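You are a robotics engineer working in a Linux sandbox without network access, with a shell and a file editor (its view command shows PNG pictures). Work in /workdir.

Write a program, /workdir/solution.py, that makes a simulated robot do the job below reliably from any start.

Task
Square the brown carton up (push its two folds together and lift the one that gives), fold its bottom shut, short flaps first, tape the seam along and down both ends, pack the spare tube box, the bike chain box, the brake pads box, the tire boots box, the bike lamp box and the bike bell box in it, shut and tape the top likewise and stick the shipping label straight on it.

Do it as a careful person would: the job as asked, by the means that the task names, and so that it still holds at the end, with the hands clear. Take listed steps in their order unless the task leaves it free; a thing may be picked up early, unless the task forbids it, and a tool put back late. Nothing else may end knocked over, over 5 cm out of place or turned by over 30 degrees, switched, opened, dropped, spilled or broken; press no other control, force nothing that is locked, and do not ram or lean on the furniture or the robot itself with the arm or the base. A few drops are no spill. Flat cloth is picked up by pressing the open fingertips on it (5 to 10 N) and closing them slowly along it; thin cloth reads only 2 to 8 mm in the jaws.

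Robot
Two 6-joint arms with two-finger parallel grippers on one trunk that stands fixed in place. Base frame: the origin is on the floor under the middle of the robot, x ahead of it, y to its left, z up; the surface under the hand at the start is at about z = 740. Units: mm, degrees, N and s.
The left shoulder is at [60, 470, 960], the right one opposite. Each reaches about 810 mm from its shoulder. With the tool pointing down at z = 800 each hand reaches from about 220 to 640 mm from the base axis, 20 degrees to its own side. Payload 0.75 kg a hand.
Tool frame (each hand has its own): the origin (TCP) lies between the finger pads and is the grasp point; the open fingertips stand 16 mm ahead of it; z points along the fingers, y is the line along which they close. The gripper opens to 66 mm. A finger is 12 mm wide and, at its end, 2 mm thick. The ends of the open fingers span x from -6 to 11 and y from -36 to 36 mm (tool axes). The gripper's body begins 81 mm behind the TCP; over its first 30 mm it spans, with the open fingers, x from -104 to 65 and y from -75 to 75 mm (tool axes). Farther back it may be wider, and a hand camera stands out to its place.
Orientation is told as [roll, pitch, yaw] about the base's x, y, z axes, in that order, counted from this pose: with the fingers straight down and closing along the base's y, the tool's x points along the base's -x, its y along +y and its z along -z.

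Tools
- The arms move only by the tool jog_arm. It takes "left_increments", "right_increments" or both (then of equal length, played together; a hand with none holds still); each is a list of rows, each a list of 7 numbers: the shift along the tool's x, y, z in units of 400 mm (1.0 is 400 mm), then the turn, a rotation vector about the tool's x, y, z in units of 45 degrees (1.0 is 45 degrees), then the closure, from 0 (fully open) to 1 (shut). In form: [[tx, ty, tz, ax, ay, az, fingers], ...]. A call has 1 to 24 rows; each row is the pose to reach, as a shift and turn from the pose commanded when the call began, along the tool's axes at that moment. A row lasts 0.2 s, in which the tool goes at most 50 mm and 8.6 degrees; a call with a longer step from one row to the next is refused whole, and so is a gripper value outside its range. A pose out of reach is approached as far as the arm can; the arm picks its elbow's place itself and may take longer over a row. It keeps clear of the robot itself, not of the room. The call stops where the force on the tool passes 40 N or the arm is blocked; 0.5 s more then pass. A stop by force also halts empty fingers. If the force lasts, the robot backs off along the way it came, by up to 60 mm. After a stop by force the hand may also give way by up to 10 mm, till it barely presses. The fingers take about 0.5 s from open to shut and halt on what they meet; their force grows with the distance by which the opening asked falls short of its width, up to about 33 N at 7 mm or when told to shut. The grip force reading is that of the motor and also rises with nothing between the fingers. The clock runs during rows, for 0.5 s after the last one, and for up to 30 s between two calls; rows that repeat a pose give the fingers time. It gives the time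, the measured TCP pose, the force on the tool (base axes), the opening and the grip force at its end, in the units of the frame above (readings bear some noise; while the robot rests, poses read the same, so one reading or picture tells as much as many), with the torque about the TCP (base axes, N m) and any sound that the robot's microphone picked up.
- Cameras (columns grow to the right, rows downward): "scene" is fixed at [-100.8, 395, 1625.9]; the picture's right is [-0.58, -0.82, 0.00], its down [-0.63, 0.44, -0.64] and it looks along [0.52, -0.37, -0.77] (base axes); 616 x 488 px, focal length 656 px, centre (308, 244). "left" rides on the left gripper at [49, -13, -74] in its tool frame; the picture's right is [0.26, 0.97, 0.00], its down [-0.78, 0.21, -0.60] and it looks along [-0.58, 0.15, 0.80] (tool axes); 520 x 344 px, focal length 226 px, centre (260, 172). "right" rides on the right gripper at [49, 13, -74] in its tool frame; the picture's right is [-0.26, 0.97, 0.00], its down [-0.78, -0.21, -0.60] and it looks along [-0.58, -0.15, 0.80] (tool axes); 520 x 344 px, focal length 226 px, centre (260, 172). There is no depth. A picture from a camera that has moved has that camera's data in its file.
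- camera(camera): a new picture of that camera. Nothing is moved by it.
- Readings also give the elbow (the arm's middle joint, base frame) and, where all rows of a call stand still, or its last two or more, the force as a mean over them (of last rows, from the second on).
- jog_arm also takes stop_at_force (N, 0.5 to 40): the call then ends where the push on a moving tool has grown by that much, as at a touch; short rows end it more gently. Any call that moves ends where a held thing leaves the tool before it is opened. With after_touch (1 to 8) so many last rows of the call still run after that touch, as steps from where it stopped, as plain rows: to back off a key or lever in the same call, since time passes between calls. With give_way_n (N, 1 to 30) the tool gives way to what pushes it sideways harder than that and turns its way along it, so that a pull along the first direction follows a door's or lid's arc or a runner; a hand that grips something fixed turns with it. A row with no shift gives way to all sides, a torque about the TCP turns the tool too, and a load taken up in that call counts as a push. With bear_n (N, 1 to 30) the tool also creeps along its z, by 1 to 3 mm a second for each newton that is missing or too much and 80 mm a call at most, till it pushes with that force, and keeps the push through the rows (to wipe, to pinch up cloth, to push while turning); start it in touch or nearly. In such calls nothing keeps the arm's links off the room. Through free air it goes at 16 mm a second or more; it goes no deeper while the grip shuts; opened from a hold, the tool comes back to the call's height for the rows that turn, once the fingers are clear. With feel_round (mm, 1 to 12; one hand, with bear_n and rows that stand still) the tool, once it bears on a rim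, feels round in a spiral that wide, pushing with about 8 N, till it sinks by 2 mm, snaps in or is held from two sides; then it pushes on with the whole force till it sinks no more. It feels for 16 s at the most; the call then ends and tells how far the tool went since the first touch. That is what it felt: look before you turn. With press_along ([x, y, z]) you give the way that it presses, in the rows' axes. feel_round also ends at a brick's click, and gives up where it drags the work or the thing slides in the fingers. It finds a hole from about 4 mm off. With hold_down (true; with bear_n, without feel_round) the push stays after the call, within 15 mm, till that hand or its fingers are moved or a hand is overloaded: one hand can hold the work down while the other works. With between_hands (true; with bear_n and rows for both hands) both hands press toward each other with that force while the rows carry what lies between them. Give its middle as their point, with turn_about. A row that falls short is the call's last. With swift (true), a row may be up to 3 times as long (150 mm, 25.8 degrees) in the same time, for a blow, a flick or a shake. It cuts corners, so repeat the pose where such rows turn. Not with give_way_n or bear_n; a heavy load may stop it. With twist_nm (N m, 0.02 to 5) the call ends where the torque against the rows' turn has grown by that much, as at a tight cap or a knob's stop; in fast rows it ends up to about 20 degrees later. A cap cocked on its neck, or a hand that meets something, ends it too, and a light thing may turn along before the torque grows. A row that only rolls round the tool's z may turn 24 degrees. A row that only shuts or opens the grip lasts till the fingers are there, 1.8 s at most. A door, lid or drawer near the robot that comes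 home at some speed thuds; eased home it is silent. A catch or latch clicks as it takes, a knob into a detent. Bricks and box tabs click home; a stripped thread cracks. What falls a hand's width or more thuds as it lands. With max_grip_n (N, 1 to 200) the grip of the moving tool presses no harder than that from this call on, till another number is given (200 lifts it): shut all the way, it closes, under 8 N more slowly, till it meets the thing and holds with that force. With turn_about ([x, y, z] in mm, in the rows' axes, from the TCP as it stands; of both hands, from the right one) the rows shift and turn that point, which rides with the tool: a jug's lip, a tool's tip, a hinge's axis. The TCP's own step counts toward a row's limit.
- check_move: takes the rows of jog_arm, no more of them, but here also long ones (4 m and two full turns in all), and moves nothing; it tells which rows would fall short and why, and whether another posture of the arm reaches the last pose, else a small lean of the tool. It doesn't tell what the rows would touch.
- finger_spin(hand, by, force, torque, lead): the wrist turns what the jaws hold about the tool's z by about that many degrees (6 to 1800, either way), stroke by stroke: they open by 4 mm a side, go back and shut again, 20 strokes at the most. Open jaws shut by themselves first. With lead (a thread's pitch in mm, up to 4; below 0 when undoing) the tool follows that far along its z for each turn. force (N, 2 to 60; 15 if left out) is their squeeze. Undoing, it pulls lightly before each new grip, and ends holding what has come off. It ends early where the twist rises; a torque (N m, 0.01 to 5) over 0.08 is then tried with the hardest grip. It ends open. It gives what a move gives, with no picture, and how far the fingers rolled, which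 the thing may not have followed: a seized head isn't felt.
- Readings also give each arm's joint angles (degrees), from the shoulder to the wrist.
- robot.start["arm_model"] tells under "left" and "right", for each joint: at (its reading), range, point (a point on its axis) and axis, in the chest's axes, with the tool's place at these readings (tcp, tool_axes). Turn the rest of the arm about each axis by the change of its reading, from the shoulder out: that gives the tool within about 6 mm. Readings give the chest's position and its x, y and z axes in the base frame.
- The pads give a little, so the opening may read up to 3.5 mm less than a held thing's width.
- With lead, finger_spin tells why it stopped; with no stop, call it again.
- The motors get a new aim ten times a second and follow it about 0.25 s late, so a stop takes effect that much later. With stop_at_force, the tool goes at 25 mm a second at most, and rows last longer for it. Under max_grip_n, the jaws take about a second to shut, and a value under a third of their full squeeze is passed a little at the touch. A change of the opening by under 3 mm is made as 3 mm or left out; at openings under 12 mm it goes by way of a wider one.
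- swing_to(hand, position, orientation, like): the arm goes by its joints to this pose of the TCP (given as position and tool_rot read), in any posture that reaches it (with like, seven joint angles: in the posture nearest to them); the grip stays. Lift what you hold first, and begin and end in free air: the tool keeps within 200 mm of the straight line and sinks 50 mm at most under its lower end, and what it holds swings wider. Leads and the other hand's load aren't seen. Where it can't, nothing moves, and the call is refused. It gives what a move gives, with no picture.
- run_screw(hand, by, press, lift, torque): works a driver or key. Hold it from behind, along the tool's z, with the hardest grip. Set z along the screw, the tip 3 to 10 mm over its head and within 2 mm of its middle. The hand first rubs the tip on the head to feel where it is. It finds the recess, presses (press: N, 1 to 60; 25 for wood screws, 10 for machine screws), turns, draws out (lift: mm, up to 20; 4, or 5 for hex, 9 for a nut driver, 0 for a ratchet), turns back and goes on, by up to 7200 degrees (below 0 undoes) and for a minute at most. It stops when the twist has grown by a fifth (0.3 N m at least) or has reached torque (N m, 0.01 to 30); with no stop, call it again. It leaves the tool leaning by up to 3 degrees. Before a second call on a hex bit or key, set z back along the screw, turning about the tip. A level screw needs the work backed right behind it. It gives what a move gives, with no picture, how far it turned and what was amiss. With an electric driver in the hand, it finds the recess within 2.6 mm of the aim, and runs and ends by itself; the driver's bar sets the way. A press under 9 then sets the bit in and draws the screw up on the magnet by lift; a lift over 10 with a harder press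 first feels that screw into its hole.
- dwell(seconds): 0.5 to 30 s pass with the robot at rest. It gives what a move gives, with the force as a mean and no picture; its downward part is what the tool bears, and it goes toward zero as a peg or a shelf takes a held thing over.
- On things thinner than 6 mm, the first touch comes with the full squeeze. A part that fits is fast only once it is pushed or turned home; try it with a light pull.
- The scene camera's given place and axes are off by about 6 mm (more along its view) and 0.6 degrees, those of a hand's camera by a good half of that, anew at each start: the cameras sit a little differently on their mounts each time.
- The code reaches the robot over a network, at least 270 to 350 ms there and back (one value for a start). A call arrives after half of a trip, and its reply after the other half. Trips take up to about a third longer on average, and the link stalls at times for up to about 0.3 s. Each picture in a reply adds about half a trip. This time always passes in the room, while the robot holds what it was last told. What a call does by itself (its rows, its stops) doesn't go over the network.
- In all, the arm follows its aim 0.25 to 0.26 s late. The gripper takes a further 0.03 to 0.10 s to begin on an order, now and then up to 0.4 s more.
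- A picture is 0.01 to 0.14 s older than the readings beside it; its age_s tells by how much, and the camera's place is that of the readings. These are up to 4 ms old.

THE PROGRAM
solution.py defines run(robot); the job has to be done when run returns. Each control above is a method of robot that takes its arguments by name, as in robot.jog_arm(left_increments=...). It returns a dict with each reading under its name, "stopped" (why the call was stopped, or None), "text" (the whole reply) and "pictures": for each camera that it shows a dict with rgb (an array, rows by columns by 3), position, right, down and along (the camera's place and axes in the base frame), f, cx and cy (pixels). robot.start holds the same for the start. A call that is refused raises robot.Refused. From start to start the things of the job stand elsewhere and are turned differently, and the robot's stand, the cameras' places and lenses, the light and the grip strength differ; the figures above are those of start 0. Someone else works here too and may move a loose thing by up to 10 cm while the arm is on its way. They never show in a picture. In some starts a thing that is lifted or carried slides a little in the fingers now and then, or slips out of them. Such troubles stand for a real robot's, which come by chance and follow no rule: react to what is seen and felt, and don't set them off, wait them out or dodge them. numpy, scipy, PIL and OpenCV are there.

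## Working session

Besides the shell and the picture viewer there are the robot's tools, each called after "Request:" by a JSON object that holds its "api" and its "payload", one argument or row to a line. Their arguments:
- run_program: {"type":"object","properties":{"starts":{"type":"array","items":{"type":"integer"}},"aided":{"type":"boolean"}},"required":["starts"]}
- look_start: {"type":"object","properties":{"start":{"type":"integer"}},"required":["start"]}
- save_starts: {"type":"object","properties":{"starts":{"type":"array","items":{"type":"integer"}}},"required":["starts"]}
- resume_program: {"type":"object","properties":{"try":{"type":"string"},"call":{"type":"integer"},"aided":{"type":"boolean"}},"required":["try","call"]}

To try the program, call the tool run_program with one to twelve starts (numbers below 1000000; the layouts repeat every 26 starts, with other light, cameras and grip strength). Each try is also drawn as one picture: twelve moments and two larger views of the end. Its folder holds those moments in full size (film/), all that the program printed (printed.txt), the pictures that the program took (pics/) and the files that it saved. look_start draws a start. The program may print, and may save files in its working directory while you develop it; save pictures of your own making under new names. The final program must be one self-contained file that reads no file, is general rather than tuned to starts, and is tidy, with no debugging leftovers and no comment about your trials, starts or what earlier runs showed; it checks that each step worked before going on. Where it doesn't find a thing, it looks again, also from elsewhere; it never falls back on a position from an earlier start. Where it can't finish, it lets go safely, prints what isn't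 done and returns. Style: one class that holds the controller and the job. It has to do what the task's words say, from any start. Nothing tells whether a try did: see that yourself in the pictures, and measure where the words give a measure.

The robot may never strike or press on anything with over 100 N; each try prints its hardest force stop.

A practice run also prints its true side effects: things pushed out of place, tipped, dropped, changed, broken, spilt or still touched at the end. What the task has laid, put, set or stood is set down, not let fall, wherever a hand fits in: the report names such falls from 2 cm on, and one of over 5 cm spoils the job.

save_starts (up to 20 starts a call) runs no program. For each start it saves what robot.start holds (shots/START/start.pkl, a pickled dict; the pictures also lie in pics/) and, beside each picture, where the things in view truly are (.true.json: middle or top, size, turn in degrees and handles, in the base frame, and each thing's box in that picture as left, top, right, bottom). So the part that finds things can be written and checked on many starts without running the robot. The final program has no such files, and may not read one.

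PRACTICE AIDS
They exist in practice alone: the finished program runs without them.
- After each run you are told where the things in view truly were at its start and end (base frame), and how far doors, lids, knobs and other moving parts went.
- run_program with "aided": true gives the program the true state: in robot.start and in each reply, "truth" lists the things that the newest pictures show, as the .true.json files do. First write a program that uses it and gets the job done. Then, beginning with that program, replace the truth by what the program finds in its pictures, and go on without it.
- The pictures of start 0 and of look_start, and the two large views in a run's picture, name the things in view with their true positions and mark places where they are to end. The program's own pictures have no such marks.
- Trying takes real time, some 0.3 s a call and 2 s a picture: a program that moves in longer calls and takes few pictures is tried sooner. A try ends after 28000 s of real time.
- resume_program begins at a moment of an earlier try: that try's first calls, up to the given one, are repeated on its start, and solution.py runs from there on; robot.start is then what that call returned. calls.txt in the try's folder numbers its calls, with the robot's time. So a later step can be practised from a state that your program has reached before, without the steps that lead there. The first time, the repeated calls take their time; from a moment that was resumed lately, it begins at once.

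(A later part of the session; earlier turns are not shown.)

```bash
cd /workdir && grep -n "    def " src/p3_job.py | head -100
```

```text
3:    def set_carton(self, carton, flaps=None):
10:    def set_flaps(self, axis, angle):
13:    def pair(self, axis):
17:    def inside(self):
21:    def sides(self, axis):
26:    def approach(self, planner, closure):
38:    def plan_carry(self, frames, axis, depth, along=0, slant=0):
55:    def carry(self, planner, force):
60:        def squeeze(part, frame, newtons, **pace):
79:    def easy_carry(self, options):
93:    def plan_slide(self, goal):
103:    def fitness(self, carton, planner):
117:    def slide_for(self, planner, ys, yaws):
132:    def plan_tip(self, y, depth):
146:    def stand_up(self):
151:    def turn_over(self):
161:    def plan_splay(self):
164:        def pinch(out, angle, reach, side, flip):
175:    def splay(self):
191:    def rise(self):
195:    def plan_drag(self):
202:        def room(flat):
205:        def merit(goal):
222:    def make_room(self):
238:    def push_folds(self):
243:        def planner():
248:        def squeeze(goal, line, force, **pace):
253:        def move(force, *shape):
278:    def square_up(self):
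290:    def fold_marks(self, axis):
301:    def plan_fold(self, axis):
318:    def fold(self, axis):
325:        def bear(i, more=0):
353:    def shut(self):
365:    def set_box(self, name, box):
368:    def plan_box(self, name, goal, over):
390:    def hover(self, name, goal, over):
407:    def move_box(self, name, goal, over):
411:        def check():
415:        def set_down(plan):
451:    def ease_of_box(self, name, start, goal, over):
461:    def bring_nearer(self, name):
475:    def berth(self, name):
482:    def stow(self, name):
490:    def open_up(self):
492:        def planner():
507:    def plan_gun(self):
522:    def drag_gun(self, goal):
544:    def take_gun(self):
570:    def put_gun_back(self):
587:    def hold_gun(self, held):
596:    def seam(self):
600:    def on_seam(self, y, z, nod):
605:    def gun_in_hand(self):
608:    def plan_tape(self):
623:    def press_top(self, plan, closure):
630:    def tape(self):
635:        def roll(marks, forward, down, speed=5):
693:    def plan_peel(self):
707:    def take_label(self):
726:    def plan_stick(self, pinch):
735:    def lay_label(self):
755:    def press_label(self):
774:    def check_label(self):
785:    def seal(self):
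797:    def retreat(self):
810:    def attempt(self, name, step, tries=5):
824:    def steps_of_job(self):
838:    def work(self):
```

```bash
cd /workdir && cat src/p0_head.py
```

```text
"""Erects a carton, tapes its bottom, packs six boxes, tapes its top and labels it.

Poses are 4 x 4 matrices in the base frame (mm), angles are in degrees. The carton's pose is that of the middle of
its upper rim, with y along the seam and z out of the opening.
"""
import contextlib
import functools
import itertools
import math
from types import SimpleNamespace

import cv2
import numpy as np
from numpy.linalg import inv, norm
from scipy.ndimage import binary_closing, binary_erosion, binary_opening, correlate1d
from scipy.optimize import least_squares
from scipy.spatial.transform import Rotation

X, Y, Z = np.eye(3)
HANDS = ('left', 'right')
SIDE = {'left': 1, 'right': -1}
DOWN = np.diag([-1.0, 1.0, -1.0])
TABLE = 740.0
# What a step raises when a check fails or a picture makes no sense.
TROUBLES = (RuntimeError, ValueError, LookupError)

# The arms: joint ranges, and how their joints sag, stick and yield (degrees per N m; degrees; degrees per N m).
RANGE = np.array([[-175, 175], [-104, 70], [2, 178], [-175, 175], [-105, 126], [-175, 175.0]])
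SAG = np.array([0, 0.14, 0.12, 0.9, 0.55, 3])
PLAY = np.array([0.15, 0.72, 0.4, 0.25, 0.27, 0.25])
YIELD = np.array([0.87, 0.25, 0.2, 0.8, 0.3, 3])
TIP = np.array([4, 0, 16.0])

# The carton: half its outer width and length, the walls' height, the flaps' depth.
HALF_W, HALF_L, WALL, FLAP = 83.0, 118.0, 101.0, 80.0
CARTON = ('walls', 'short flaps', 'long flaps', 'load')
# The sides of its flaps, the short ones first, and the angles at which they rest: 0 is upright and 90 shut.
SIDES = (Y, -Y, X, -X)
SPLAYED, TUCKED, FOLDED = -46, 100, 52
# Squaring it up, stage by stage: the squeeze, how far it is opened, rocked up and slid, and the hands' tilts.
SQUARING = ((8, 25), (6, 45), (3, 60, 0, 15, (29, 33)), (3, 75, 0, 40, (34, 42)), (3, 85, 0, 70, (45, 48)),
            (2, 92, 0, 80, (48, 50)), (2, 95, 8, 80, (52, 52)), (2, 100, 18, 70, (55, 55)), (2, 110, 25, 70, (55, 55)),
            (2, 120, 32, 70, (55, 55)), (2, 130, 38, 70, (55, 55)), (2, 137, 42, 70, (55, 55)))

# The tape gun as it lies on its side: x from the handle to the roller, y toward the tape's tail, z up.
ROLLER = np.array([141.5, -50.5, 0])
ROLLER_R = 12.0
GUN_Z = TABLE + 29
GRIP_X, GRIP_Z = -40.0, -4.0
# Its course: the roller's place along and over the seam and the gun's nod, from the far end to TAB down the near one.
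END, FAR, NEAR, TAB = HALF_L + ROLLER_R, 36, -60, 40
COURSE = [(-END - 45, 60, 5), (-END - 20, -31, FAR), (-END, -31, FAR), (-END, 0, FAR - 6), (-HALF_L, 12, 15), (-20, 12, -20),
          (HALF_L - 15, 12, -45), (END, -TAB, NEAR), (END, -TAB, -25), (END + 30, -30, -25), (END + 30, 60, -25)]

# The label: its length and width, its height on the feeder, and its place across the seam. Its x points from its
# free end onto the feeder.
LABEL = (114.0, 76.0)
LABEL_Z = TABLE + 75
LABEL_X = -38.0

BOXES = {'spare tube box': (105, 50, 40), 'bike chain box': (100, 52, 24), 'brake pads box': (75, 45, 22),
         'tire boots box': (70, 40, 22), 'bike lamp box': (60, 45, 35), 'bike bell box': (55, 52, 38)}
BOX_PAINTS = dict(zip(BOXES, ('blue', 'red', 'yellow', 'green', 'orange', 'purple')))
# Where each box goes, in this order: across and along the carton, and what it stands on, from the rim. Flat boxes
# lie at the ends and the rest in the middle, so that the short flaps can swing far in.
STOWAGE = {'bike chain box': (14, 66, -96), 'brake pads box': (20, -64, -96), 'spare tube box': (8, 0, -99),
           'bike bell box': (42, 0, -59), 'bike lamp box': (-23, 0, -59), 'tire boots box': (-28, 0, -24)}

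# Colours in the plane of log(red / green) and log(blue / green): direction and its spread, least and most distance.
PAINTS = {'table': (-142, 24, 0.13, 0.37), 'card': (-60, 16, 0.25, 0.62), 'orange': (-58, 17, 0.6, 9),
          'red': (-5, 22, 0.3, 9), 'yellow': (-88, 12, 0.28, 9), 'green': (-135, 22, 0.42, 9), 'blue': (133, 24, 0.3, 9),
          'purple': (60, 22, 0.3, 9), 'white': (0, 181, 0, 0.12)}
CARD = ('card', 'orange')
TABLE_TINT, CARD_TINT, CASTS = (-0.19, -0.15), (0.19, -0.33), np.linspace(-0.2, 0.2, 41)

# The postures from which each arm looks over the table; they differ in every joint, to tell the joints' errors apart.
SURVEY = np.array([[43, 46, 41, 26, 99, 33], [78, 52, 34, -22, 97, 67], [21, -6, 147, -90, -49, 146],
                   [20, 24, 90, -125, -73, -123], [35, -11, 131, 32, 34, -55], [83, -7, 134, -78, 44, -93],
                   [52, 43, 47, -15, 76, -147], [34, 23, 64, -36, 74, -157], [29, 4, 88, -35, 94, -80.0]])
WATCH = np.array([4, -41, 124, 24, 68, -110.0])


# ---------------------------------------------------------------------------------------------------- geometry

def cos_sin(angle):
    return math.cos(math.radians(angle)), math.sin(math.radians(angle))


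def rx(angle):
    c, s = cos_sin(angle)
    return np.array([[1, 0, 0], [0, c, -s], [0, s, c]])


def ry(angle):
    c, s = cos_sin(angle)
    return np.array([[c, 0, s], [0, 1, 0], [-s, 0, c]])


def rz(angle):
    c, s = cos_sin(angle)
    return np.array([[c, -s, 0], [s, c, 0], [0, 0, 1]])


def rot(vector):
    return Rotation.from_rotvec(vector, degrees=True).as_matrix()


def rotvec(R):
    return Rotation.from_matrix(R).as_rotvec(degrees=True)


def wrap(angle, period=360):
    return (angle + period / 2) % period - period / 2


def unit(v):
    return np.asarray(v, float) / norm(v)


def cross(a, b):
    return np.array([a[1] * b[2] - a[2] * b[1], a[2] * b[0] - a[0] * b[2], a[0] * b[1] - a[1] * b[0]], float)


def axes(z, x):
    """The rotation with this z axis and its x axis as near to x as can be."""
    z = unit(z)
    y = unit(cross(z, x))
    return np.array([cross(y, z), y, z]).T


def pose(p, R=np.eye(3)):
    T = np.eye(4)
    T[:3, :3], T[:3, 3] = R, p
    return T


def place(T, points):
    return np.asarray(points, float) @ T[:3, :3].T + T[:3, 3]


def shift(T, by):
    return pose(T[:3, 3] + by, T[:3, :3])


def turn(T, R, about):
    return pose(about + R @ (T[:3, 3] - about), R @ T[:3, :3])


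def blend(A, B, u):
    R = A[:3, :3] @ rot(u * rotvec(A[:3, :3].T @ B[:3, :3]))
    return pose(A[:3, 3] + u * (B[:3, 3] - A[:3, 3]), R)


def stretch(A, B, speed, rate):
    """In how many steps of at most speed mm and rate degrees A becomes B."""
    angle = math.degrees(math.acos(min(1, max(-1, ((A[:3, :3] * B[:3, :3]).sum() - 1) / 2))))
    return max(1, math.ceil(max(norm(B[:3, 3] - A[:3, 3]) / speed, angle / rate) - 1e-4))


def alike(A, B, mm, degrees):
    return stretch(A, B, mm, degrees) == 1


def between(A, B, n):
    return [blend(A, B, k / n) for k in range(1, n)] + [B]


def dense(path):
    return path[:1] + [T for A, B in zip(path, path[1:]) for T in between(A, B, stretch(A, B, 36, 12))]


def yaw_of(T):
    return math.degrees(math.atan2(T[1, 0], T[0, 0]))


def block(T, centre, size):
    """An obstacle: a cuboid with this centre and size in the frame T."""
    return T @ pose(centre), np.array(size) / 2


def distance(points, blocks):
    """The least distance from any point to any block; below 0 inside one."""
    least = 999.0
    for T, half in blocks:
        d = np.abs((points - T[:3, 3]) @ T[:3, :3]) - half
        d = d[d.max(1) < least]
        if len(d):
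            least = min(least, (norm(np.maximum(d, 0), axis=1) + np.minimum(d.max(1), 0)).min())
    return least


def shell(x, y, z, step=13):
    """Points all over a cuboid with these extents."""
    lines = [np.linspace(a, b, int((b - a) / step) + 2) for a, b in (x, y, z)]
    points = np.array(list(itertools.product(*lines)))
    return points[np.any([(points[:, i] == v[0]) | (points[:, i] == v[-1]) for i, v in enumerate(lines)], axis=0)]


# -------------------------------------------------------------------------------------------------------- arms

def chain(hand, q):
    """The tool's pose, and a point on and the direction of each joint's axis."""
    s = -SIDE[hand]
    shoulder = np.array([60, -470 * s, 960.0])
    R1 = rz(s * q[0])
    R3 = R1 @ ry(q[1] + q[2])
    R4 = R3 @ rz(s * q[3])
    R6 = R4 @ ry(q[4]) @ rz(s * q[5])
    elbow = shoulder + R1 @ ry(q[1]) @ [59.6, 0, 300]
    wrist = elbow + 300 * R3[:, 2]
    return (pose(wrist + 199.7 * R6[:, 2], R6), np.array([shoulder, shoulder, elbow, wrist, wrist, wrist]),
            np.array([s * Z, R1[:, 1], R1[:, 1], s * R3[:, 2], R4[:, 1], s * R6[:, 2]]))


def forward(hand, q):
    return chain(hand, q)[0]


def inverse(hand, T):
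    """Both postures of the wrist that reach T; none if it is too far."""
    s = -SIDE[hand]
    w = T[:3, 3] - 199.7 * T[:3, 2] - [60, -470 * s, 960]
    level, upper = math.hypot(w[0], w[1]), math.hypot(59.6, 300)
    reach = math.hypot(level, w[2])
    if not 60 < reach < upper + 299:
        return []
    deg = math.degrees
    crank, pan = deg(math.atan2(59.6, 300)), deg(math.atan2(w[1], w[0]))
    lift = deg(math.atan2(level, w[2]) - math.acos((upper ** 2 + reach ** 2 - 9e4) / (2 * upper * reach))) - crank
    bend = 180 - deg(math.acos((upper ** 2 + 9e4 - reach ** 2) / (600 * upper))) + crank
    M = (rz(pan) @ ry(lift + bend)).T @ T[:3, :3]
    roll, spin = s * deg(math.atan2(M[1, 2], M[0, 2])), s * deg(math.atan2(M[2, 1], -M[2, 0]))
    pitch = deg(math.acos(min(1, max(-1, M[2, 2]))))
    return [np.array([s * pan, lift, bend, roll, pitch, spin]),
            np.array([s * pan, lift, bend, wrap(roll + 180), -pitch, wrap(spin + 180)])]


def trace(hand, path, q):
    """The joint angles along a path that is begun near q; None if it leaves the arm's reach."""
    angles = []
    for T in path:
        postures = [q + wrap(p - q) for p in inverse(hand, T)]
        if not postures:
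            return None
        q = min(postures, key=lambda p: np.abs(p - q).sum())
        angles.append(q)
    return np.array(angles)


def nudged(hand, q, by):
    """The posture nearest to q with the tool shifted, and free to turn a little."""
    goal = forward(hand, q)[:3, 3] + by
    return least_squares(lambda p: np.r_[forward(hand, p)[:3, 3] - goal, (p - q) / 3], q).x


def sweep(change):
    """About how far the hand's parts go (mm) with this change of the joints."""
    return norm(change * np.array([9, 9, 7, 3, 3.5, 2]))


def spare_range(angles):
    return np.minimum(angles - RANGE[:, 0], RANGE[:, 1] - angles).min()


def ease(angles):
    """How many degrees a path keeps from the joints' ends, a stretched elbow and a straight wrist."""
    step = np.abs(np.diff(angles, axis=0)).max(initial=0)
    return min(2 * spare_range(angles) - 4, angles[:, 2].min() - 18, np.abs(angles[:, 4]).min() - 5, 45 - step)


def torques(hand, q, forces):
    """The joints' torques (N m) from forces, each given with its point in the tool's frame."""
    T, points, directions = chain(hand, q)
    return sum(((np.cross(place(T, at) - points, force) * directions).sum(1) for force, at in forces), np.zeros(6)) / 1e3


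def own_weight(hand, q):
    T, points, directions = chain(hand, q)
    shoulder, _, elbow, wrist = points[:4]
    masses = ((0.8, shoulder + 0.7 * (elbow - shoulder), 1), (0.32, elbow + 0.35 * (wrist - elbow), 2),
              (0.41, elbow + 0.85 * (wrist - elbow), 3), (0.12, wrist, 4), (0.7, wrist + T[:3, :3] @ [-8, 0, 85], 5))
    return 9.81e-3 * sum(mass * (np.cross(centre - points, -Z) * directions).sum(1) * (np.arange(6) <= last)
                         for mass, centre, last in masses)


@functools.lru_cache(None)
def hand_shape(hand, gap, bare):
    """Points on a hand that is open by gap, without the last `bare` mm of its fingers."""
    camera = -13 * SIDE[hand]
    parts = [shell((-37, 30), (-75, 75), (-108, -81)), shell((43, 67), (camera - 12, camera + 12), (-97, -73)),
             shell((-125, -60), (-25, 25), (-145, -92)), shell((-35, 35), (-30, 30), (-200, -108), 24)]
    for z in np.arange(16 - bare, -82, -9):
        k = min(76, 16 - z) / 76
        parts.append([[x, s * y, z] for x in (-1 - 29 * k, 4 - 3 * k, 9 + 23 * k)
                      for y in (gap / 2 + 6.6 * k, gap / 2 + 2 + 32 * k) for s in (1, -1)])
    return np.vstack(parts)


def finger_parts(gap):
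    return [np.array([[x, side * (gap / 2 + y), z] for xs, ys, z in (((-1, 9), (0, 2), 16), ((-30, 32), (6, 34), -60))
                      for x in xs for y in ys]) for side in (1, -1)]


def arm_blocks(hand, q):
    """An arm as an obstacle for the other one."""
    T, points, _ = chain(hand, q)
    shoulder, elbow, wrist = points[1:4]
    return [block(T, [0, 0, -32], [50, 90, 96]), block(T, [12, 0, -92], [110, 150, 36]),
            block(T, [-92, 0, -118], [66, 50, 54]), block(T, [0, 0, -165], [70, 64, 120]),
            block(pose((elbow + wrist) / 2, axes(wrist - elbow, Y + 0.01 * X)), [0, 0, 0], [60, 60, 300]),
            block(pose((shoulder + elbow) / 2, axes(elbow - shoulder, Y + 0.01 * X)), [0, 0, 0], [90, 90, 340])]


def tip_at(point, R):
    return pose(point - R @ TIP, R)


def touching(point, normal, R, off=0):
    """Shut fingers, turned by R, that touch a face with this outward normal at point (or stand off it)."""
    across = np.abs(R.T @ normal)
    return tip_at(point + normal * (off + 5 * across[0] + 2 * across[1]), R)


def chisel(toward, tilt, flip):
    """Fingers that lean by tilt toward a level direction and close in that plane."""
    c, s = cos_sin(tilt)
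    return axes(unit(toward) * s - Z * c, flip * cross(Z, toward))


def fork(toward, tilt, flip=1):
    """Fingers that lean likewise but close level; with flip 1 the camera is on their underside."""
    c, s = cos_sin(tilt)
    return axes(unit(toward) * s - Z * c, flip * (-unit(toward) * c - Z * s))


# --------------------------------------------------------------------------------------------------- the carton

def flap_frame(carton, out, angle):
    """On the hinge of the flap on the side `out`: x along the flap, z out of its outer face. 90 is shut."""
    c, s = cos_sin(angle)
    hinge = out * (HALF_W - 1.5) if abs(out[0]) > 0.5 else out * (HALF_L - 1.5) - 3.5 * Z
    return carton @ pose(hinge, axes(out * c + Z * s, Z * c - out * s))


def flap_block(carton, out, angle):
    return block(flap_frame(carton, out, angle), [FLAP / 2, 0, 0], [FLAP, 232 if abs(out[0]) > 0.5 else 160, 3])


def wall_blocks(carton, depth):
    return [block(flap_frame(carton, out, 0), [-depth / 2, 0, 0], [depth, 236 if abs(out[0]) > 0.5 else 166, 3])
            for out in (X, -X, Y, -Y)]


def on_folds(flat, opened, rocked=0, slid=0, tilts=(29, 26), off=0):
    """Both hands on the folds of the flat carton once it is opened by that angle, rocked up and slid to the right."""
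    (c, s), along = cos_sin(opened), flat[:3, 1]
    base = flat @ pose([0, -115 - slid, 3.4], rx(rocked))
    return {'left': tip_at(place(base, [0, 232 + off, -3.4]), chisel(-along, tilts[0], -1)),
            'right': tip_at(place(base, [0, -160 * c - 2 - off, 160 * s + 0.5]), chisel(along, tilts[1], 1))}


def on_wall(carton, out, depth, swing, flip, off, along, skew):
    """Shut fingers on the wall `out`, at a lean where they grip; swing turns the lean away from the carton's -z."""
    c, s = cos_sin(swing)
    wall = pose(rz(skew) @ out * HALF_W) if out[0] else pose(out * HALF_L, rz(skew))
    lean, normal = -Z * c + cross(out, Z) * s, wall[:3, :3] @ out
    R = rot((47 + max(0, math.degrees(-normal @ lean) - 2)) * cross(lean, out)) @ axes(-out, flip * cross(out, lean))
    point = place(wall, cross(Z, out) * along + truing(out, skew) - Z * depth)
    return carton @ touching(point, normal, R, off)


def truing(out, skew):
    """How far off its middle the side `out` is pressed, so that the squeeze brings a skewed carton toward square."""
    return np.clip(0.3 * skew, -3, 3) * out[[1, 0, 2]]


def box_grip(name, lean, along):
    """The hand across a box, in the box's frame: leaning along it, and that far from its middle."""
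    (c, s), height = cos_sin(lean), BOXES[name][2]
    return tip_at([along + 4 * c, 0, height / 2 - min(height - 9, 20)], axes([s, 0, -c], -X))


def label_grip(side, flip):
    """The hand that pinches the label, turned aside by that angle, in the frame of the hanging label."""
    return tip_at(np.zeros(3), rx(-30) @ rz(side) @ chisel(Y, 90, flip))


# ------------------------------------------------------------------------------------------------- the tape gun

def gun_grip(lean, x, z, skew=0):
    """The hand on the gun's handle, in the gun's frame."""
    c, s = cos_sin(lean)
    return pose([x, -16.5, z], rz(skew) @ axes([s, 0, -c], X))


def gun_pose(roller, travel, nod):
    """The gun with its roller at that point; nod below 0 leans its handle into the level direction of travel."""
    c, s = cos_sin(nod)
    R = axes(cross(Z, travel), -Z * c + travel * s)
    return pose(roller - R @ ROLLER, R)


def gun_blocks(gun):
    roll = [block(gun @ pose([35.5, 10, -2], rz(angle)), [0, 0, 0], [102, 54, 54]) for angle in (0, 60, 120)]
    return [block(gun, [-88, -16.5, 0], [130, 22, 32]), block(gun, [120, -32, -2], [68, 62, 54]), *roll]


HELD = inv(gun_grip(50, GRIP_X - 2, GRIP_Z - 4))
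```

```bash
cd /workdir && cat src/p1_ctl.py
```

```text
class Packer:
    """The controller of both arms, their eyes, and the job."""

    def __init__(self, robot):
        self.robot = robot
        self.reading = robot.start
        self.sounds = []
        self.arms = {h: SimpleNamespace(offset=np.zeros(6), q=self.joints(h), sent=self.read_pose(h), play=np.zeros(6),
                                        grip=0.0, push=np.zeros(3), contact=TIP, load=None, cargo=None, adrift=False)
                     for h in HANDS}
        self.things = {'table': [block(np.eye(4), [500, 0, TABLE - 50], [2000, 2000, 100])],
                       'platform': [block(np.eye(4), [0, 0, 735], [350, 1200, 204])]}
        self.mounts, self.casts = {camera: np.zeros(6) for camera in (*HANDS, 'scene')}, {}
        self.boxes, self.packed = {}, {}
        self.flat = self.carton = self.doubt = self.label = self.pinch = None
        self.gun = self.gun_home = self.held = self.rack = self.edge = self.station = None
        self.opened, self.skew, self.depth, self.flaps = 0, 0, WALL + FLAP, np.zeros(4)

    # ---------------------------------------------------------------------------------------------- controller

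    def call(self, name, **arguments):
        reply = getattr(self.robot, name)(**arguments)
        if 'left_position' in reply:
            self.reading = reply
        if reply.get('heard'):
            self.sounds.append(str(reply['heard']))
        return reply

    def heard(self, sound):
        return ' '.join(self.sounds).count(sound)

    def wait(self, seconds):
        self.call('dwell', seconds=seconds)

    def joints(self, hand):
        return np.delete(self.reading[hand + '_joint angles'], 2)

    def read_pose(self, hand):
        R = Rotation.from_euler('xyz', self.reading[hand + '_tool_rot'], degrees=True).as_matrix()
        return pose(self.reading[hand + '_position'], R @ DOWN)

    def gap(self, hand):
        return self.reading[hand + '_finger_gap']

    def where(self, hand):
        """Where the tool truly is."""
        q = self.joints(hand)
        return forward(hand, q + self.arms[hand].offset) @ inv(forward(hand, q)) @ self.read_pose(hand)

    def aim(self, hand):
        """Where the tool is meant to be."""
        return forward(hand, self.arms[hand].q)

    def lag(self, hand):
        return (self.aim(hand) - self.where(hand))[:3, 3]

    def order(self, hand, q, play, push):
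        """The joint angles to ask for, so that the soft arm comes to q and pushes with that force."""
        arm = self.arms[hand]
        forces = [(push, arm.contact)] + ([(9.81 * arm.load[0] * Z, arm.load[1])] if arm.load else [])
        return q - arm.offset - SAG * own_weight(hand, q) + PLAY * play + YIELD * torques(hand, q, forces)

    def firmest(self, hand, direction):
        """The hardest push in that direction that does not take the arm's command too far from where the arm is."""
        loose, pushing = (forward(hand, self.order(hand, self.arms[hand].q, 0, force * direction)) for force in (0, 1))
        return 70 / norm((pushing - loose)[:3, 3])

    def go(self, paths=None, speed=30, rate=6, push=None, grip=None, rows=1, hold=0, **options):
        """Moves the hands together along their paths, at most speed mm and rate degrees a row.

        push gives the force that a hand is to reach on the way, grip its closure. A stop raises an error.
        """
        paths = {h: list(p) if isinstance(p, list) else [p] for h, p in (paths or {}).items()}
        push, grip = push or {}, grip or {}
        for hand in (*push, *grip):
            paths.setdefault(hand, [self.aim(hand)])
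        legs = max(map(len, paths.values()))
        paths = {h: [self.aim(h)] + p + p[-1:] * (legs - len(p)) for h, p in paths.items()}
        poses = {h: [] for h in paths}
        for i in range(legs):
            ends = [p[i:i + 2] for p in paths.values()]
            n = max(rows, *(stretch(A, B, speed, rate) for A, B in ends))
            for hand, (A, B) in zip(paths, ends):
                poses[hand] += between(A, B, n)
        self.follow({h: trace(h, p, self.arms[h].q) for h, p in poses.items()}, push, grip, hold, options)

    def set_grip(self, closure, *hands):
        """Opens or shuts empty fingers."""
        grip = {hand: closure for hand in hands or HANDS if self.arms[hand].grip != closure}
        if grip:
            self.go(grip=grip, hold=3)

    def bend(self, hand, q, speed=25):
        """Goes straight in the joints to q, easing in and out, at about speed mm a row."""
        start = self.arms[hand].q
        shares = (1 - np.cos(np.linspace(0, np.pi, math.ceil(sweep(q - start) / speed) + 3)[1:])) / 2
        self.follow({hand: start + np.outer(shares, q - start)}, {}, {}, 0, {})

    def follow(self, angles, push, grip, hold, options):
        """Takes the arms through these joint angles, in rows that are short enough."""
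        steps = {h: self.steps(h, a, push.get(h), hold) for h, a in angles.items()}
        for i in reversed(range(max(map(len, steps.values())))):
            ends = {h: (s[i - 1][0] if i else self.arms[h].sent, s[i][0]) for h, s in steps.items()}
            n = max(stretch(A, B, 45, 8) for A, B in ends.values())
            for hand, some in steps.items():
                some[i:i + 1] = [(T, *some[i][1:]) for T in between(*ends[hand], n)]
        for hand, closure in grip.items():
            self.arms[hand].grip = closure
        while any(steps.values()):
            self.send({h: s[:24] for h, s in steps.items()}, options)
            steps = {h: s[24:] for h, s in steps.items()}

    def steps(self, hand, angles, push, hold):
        """For each row: the pose to ask for, the posture that is meant, the joints' play and the push."""
        arm = self.arms[hand]
        if angles is None or spare_range(angles - arm.offset) < 0.5:
            raise RuntimeError(f'the {hand} arm cannot follow its path')
        change = 0 if push is None else push - arm.push
        steps, last, play = [], arm.q, arm.play
        for i, q in enumerate(angles):
            last, play = q, np.clip(play + (q - last) / 0.25, -1, 1)
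            force = arm.push + change * (i + 1) / len(angles)
            steps.append((forward(hand, self.order(hand, q, play, force)), q, play, force))
        return steps + steps[-1:] * hold

    def send(self, steps, options):
        """Plays the rows of one call."""
        increments = {}
        for hand, some in steps.items():
            arm = self.arms[hand]
            moves = [inv(arm.sent) @ step[0] for step in some]
            increments[hand + '_increments'] = [
                [*map(float, M[:3, 3] / 400), *map(float, rotvec(M[:3, :3]) / 45), float(arm.grip)] for M in moves]
        reply = self.call('jog_arm', **increments, **options)
        for hand, some in steps.items():
            arm = self.arms[hand]
            arm.sent, arm.q, arm.play, arm.push = some[-1]
        if reply['stopped'] or any('out of reach' in key for key in reply):
            short = max(norm(self.where(hand)[:3, 3] - self.aim(hand)[:3, 3]) for hand in steps)
            for hand in steps:
                self.halted(hand)
            if reply['stopped'] or short > 20:
                raise RuntimeError(f"a move was cut short ({reply['stopped'] or 'out of reach'})")

    def halted(self, hand):
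        """After a stop, the arm's command is only guessed from its posture, until a swing sets it anew."""
        arm = self.arms[hand]
        arm.q, arm.play, arm.push, arm.adrift = self.joints(hand) + arm.offset, np.zeros(6), np.zeros(3), True
        arm.sent = forward(hand, self.order(hand, arm.q, arm.play, arm.push))

    def swing(self, hand, q):
        """Goes straight in the joints to q in short swings; unlike rows, these can pass a straight wrist."""
        arm = self.arms[hand]
        arm.play, arm.push = np.clip(arm.play + (q - arm.q) / 0.25, -1, 1), np.zeros(3)
        for goal in np.linspace(arm.q, q, int(sweep(q - arm.q) / 90) + 2)[1:]:
            asked = self.order(hand, goal, arm.play, arm.push)
            T = forward(hand, asked)
            angles = Rotation.from_matrix(T[:3, :3] @ DOWN).as_euler('xyz', degrees=True)
            try:
                reply = self.call('swing_to', hand=hand, position=T[:3, 3].tolist(), orientation=angles.tolist(),
                                  like=np.insert(asked, 2, 0).tolist())
            except self.robot.Refused:
                self.bend(hand, goal, 8)
                continue
            arm.sent, arm.q, arm.adrift = T, goal, False
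            if reply['stopped']:
                self.halted(hand)
                raise RuntimeError(f"a swing was cut short ({reply['stopped']})")

    # ------------------------------------------------------------------------------------------------ planning

    def world(self, *without):
        return [b for name, blocks in self.things.items() if name not in without for b in blocks]

    def other_arm(self, hand):
        other = HANDS[hand == 'left']
        held = gun_blocks(self.aim(other) @ self.held) if other == 'right' and self.held is not None else []
        return arm_blocks(other, self.arms[other].q) + held

    def room(self, hand, q, blocks, gap=0, bare=0):
        """How far the hand, its cargo and the forearm keep from the blocks."""
        T, points, _ = chain(hand, q)
        shape, cargo = hand_shape(hand, gap, bare), self.arms[hand].cargo
        if cargo is not None:
            shape = np.vstack([shape, cargo])
        near = [b for b in blocks if distance(place(T, [[0, 0, -80]]), [b]) < 300]
        return min(distance(place(T, shape), near), distance(np.linspace(points[2], points[3], 8), blocks) - 32)

    def plan(self, hand, ways, blocks, gap=0, bare=25, enough=20, least=0):
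        """Of the ways ({key: path}) the one with most ease and room: its key, path, first posture and score."""
        arm, options = self.arms[hand], []
        for key, path in ways.items():
            poses = dense(path)
            for q in inverse(hand, path[0]):
                angles = trace(hand, poses, q)
                spare = least if angles is None else ease(angles - arm.offset)
                if spare > least:
                    options.append((min(spare, enough) + spare / 50 - np.abs(angles[0] - arm.q).sum() / 300, key, angles))
        best = None
        for bound, key, angles in sorted(options, key=lambda option: -option[0]):
            if best and bound < best.score:
                break
            score = bound
            for q in angles[::-1]:
                score = min(score, 1.5 * self.room(hand, q, blocks, gap, bare) + bound / 50)
                if score < (best.score if best else least - 3):
                    break
            else:
                best = SimpleNamespace(key=key, path=ways[key], q=angles[0], score=score)
        if not best:
            raise RuntimeError(f'the {hand} arm finds no free way')
        return best

    def route(self, hand, start, goal):
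        """Postures between which the arm can swing straight from start to goal, well clear of all things."""
        blocks, gap = self.world() + self.other_arm(hand), 10 * round(self.gap(hand) / 10)
        ends = [(p, self.room(hand, p, blocks, gap)) for p in (start, goal)]
        chance = np.random.default_rng(0)

        @functools.lru_cache(None)
        def free(a, b, wanted):
            return all(self.room(hand, p, blocks, gap) > min(wanted, *(room - 3 + sweep(p - q) / 12 for q, room in ends))
                       for p in np.linspace(a, b, math.ceil(sweep(np.subtract(b, a)) / 35) + 2))

        def exits(q, wanted):
            back = -forward(hand, q)[:3, 2]
            firsts = [[q]] + [[q, nudged(hand, q, by)] for by in (90 * Z, 70 * back, 50 * (back + Z))]
            changes = [[-out, -by, -by / 4, 0, 0, 0] for by, out in ((12, 0), (25, 0), (25, 20), (40, 0), (50, 30))]
            changes += list(chance.normal([-5, -25, -5, 0, 0, 0], [20, 15, 15, 30, 30, 30], (6, 6)))
            ways = firsts + [way + [way[-1] + change] for way in firsts for change in changes]
            ways = [[tuple(np.clip(p, RANGE[:, 0] + 8, RANGE[:, 1] - 8)) if i else tuple(p) for i, p in enumerate(way)]
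                    for way in ways]
            return [way for way in ways if all(free(a, b, wanted) for a, b in zip(way, way[1:]))]

        for wanted in (25, 12, 12, 6, 6):
            if free(tuple(start), tuple(goal), wanted):
                return [goal]
            routes = [out + back[::-1] for out, back in itertools.product(exits(start, wanted), exits(goal, wanted))]
            for stops in sorted(routes, key=lambda r: sum(map(sweep, np.diff(r, axis=0))) + 60 * len(r))[:600]:
                if all(free(a, b, wanted) for a, b in zip(stops, stops[1:])):
                    return np.array(stops[1:])
        raise RuntimeError(f'the {hand} arm finds no way through the air')

    def travel(self, hand, q):
        """Brings the arm through free air to the posture q."""
        arm = self.arms[hand]
        if sweep(q - arm.q) < 1:
            return
        for stop in self.route(hand, arm.q, q):
            line = np.linspace(arm.q, stop, 60)
            for straight, part in itertools.groupby(line, lambda p: abs(p[4] - arm.offset[4]) < 10):
                (self.swing if straight else self.bend)(hand, list(part)[-1])
        if arm.adrift:
            self.swing(hand, q)

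    def park(self, *hands):
        """Takes the hands aside, where they watch the middle of the table, and opens them if they are empty."""
        for hand in hands or HANDS:
            self.travel(hand, WATCH)
            if self.arms[hand].cargo is None:
                self.set_grip(0, hand)

    def face(self, hand, point, sights, far):
        """A shot of a point along one of the lines of sight, past the hand's open fingers."""
        gaze, ways = axes([-0.33, 0.09 * SIDE[hand], 0.94], X), {}
        for (i, sight), roll in itertools.product(enumerate(sights), range(0, 360, 20)):
            R = axes(sight, X + 0.01 * Y) @ rz(roll) @ gaze.T
            ways[i, roll] = [pose(point - far * unit(sight) - R @ [49, -13 * SIDE[hand], -74], R)]
        plan = self.plan(hand, ways, self.world() + self.other_arm(hand), 66, 0, enough=30, least=8)
        self.set_grip(0, hand)
        self.travel(hand, plan.q)
        return self.shoot(hand)

    def both(self, plans):
        """Brings both hands to the start of their plans; where one is in the other's way, it goes first."""
        for order in (HANDS, HANDS[::-1]):
            first, second = order
            if self.room(first, plans[first].q, self.other_arm(first)) > 30:
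                break
        else:
            self.park(second)
        self.travel(first, plans[first].q)
        self.travel(second, plans[second].q)
```

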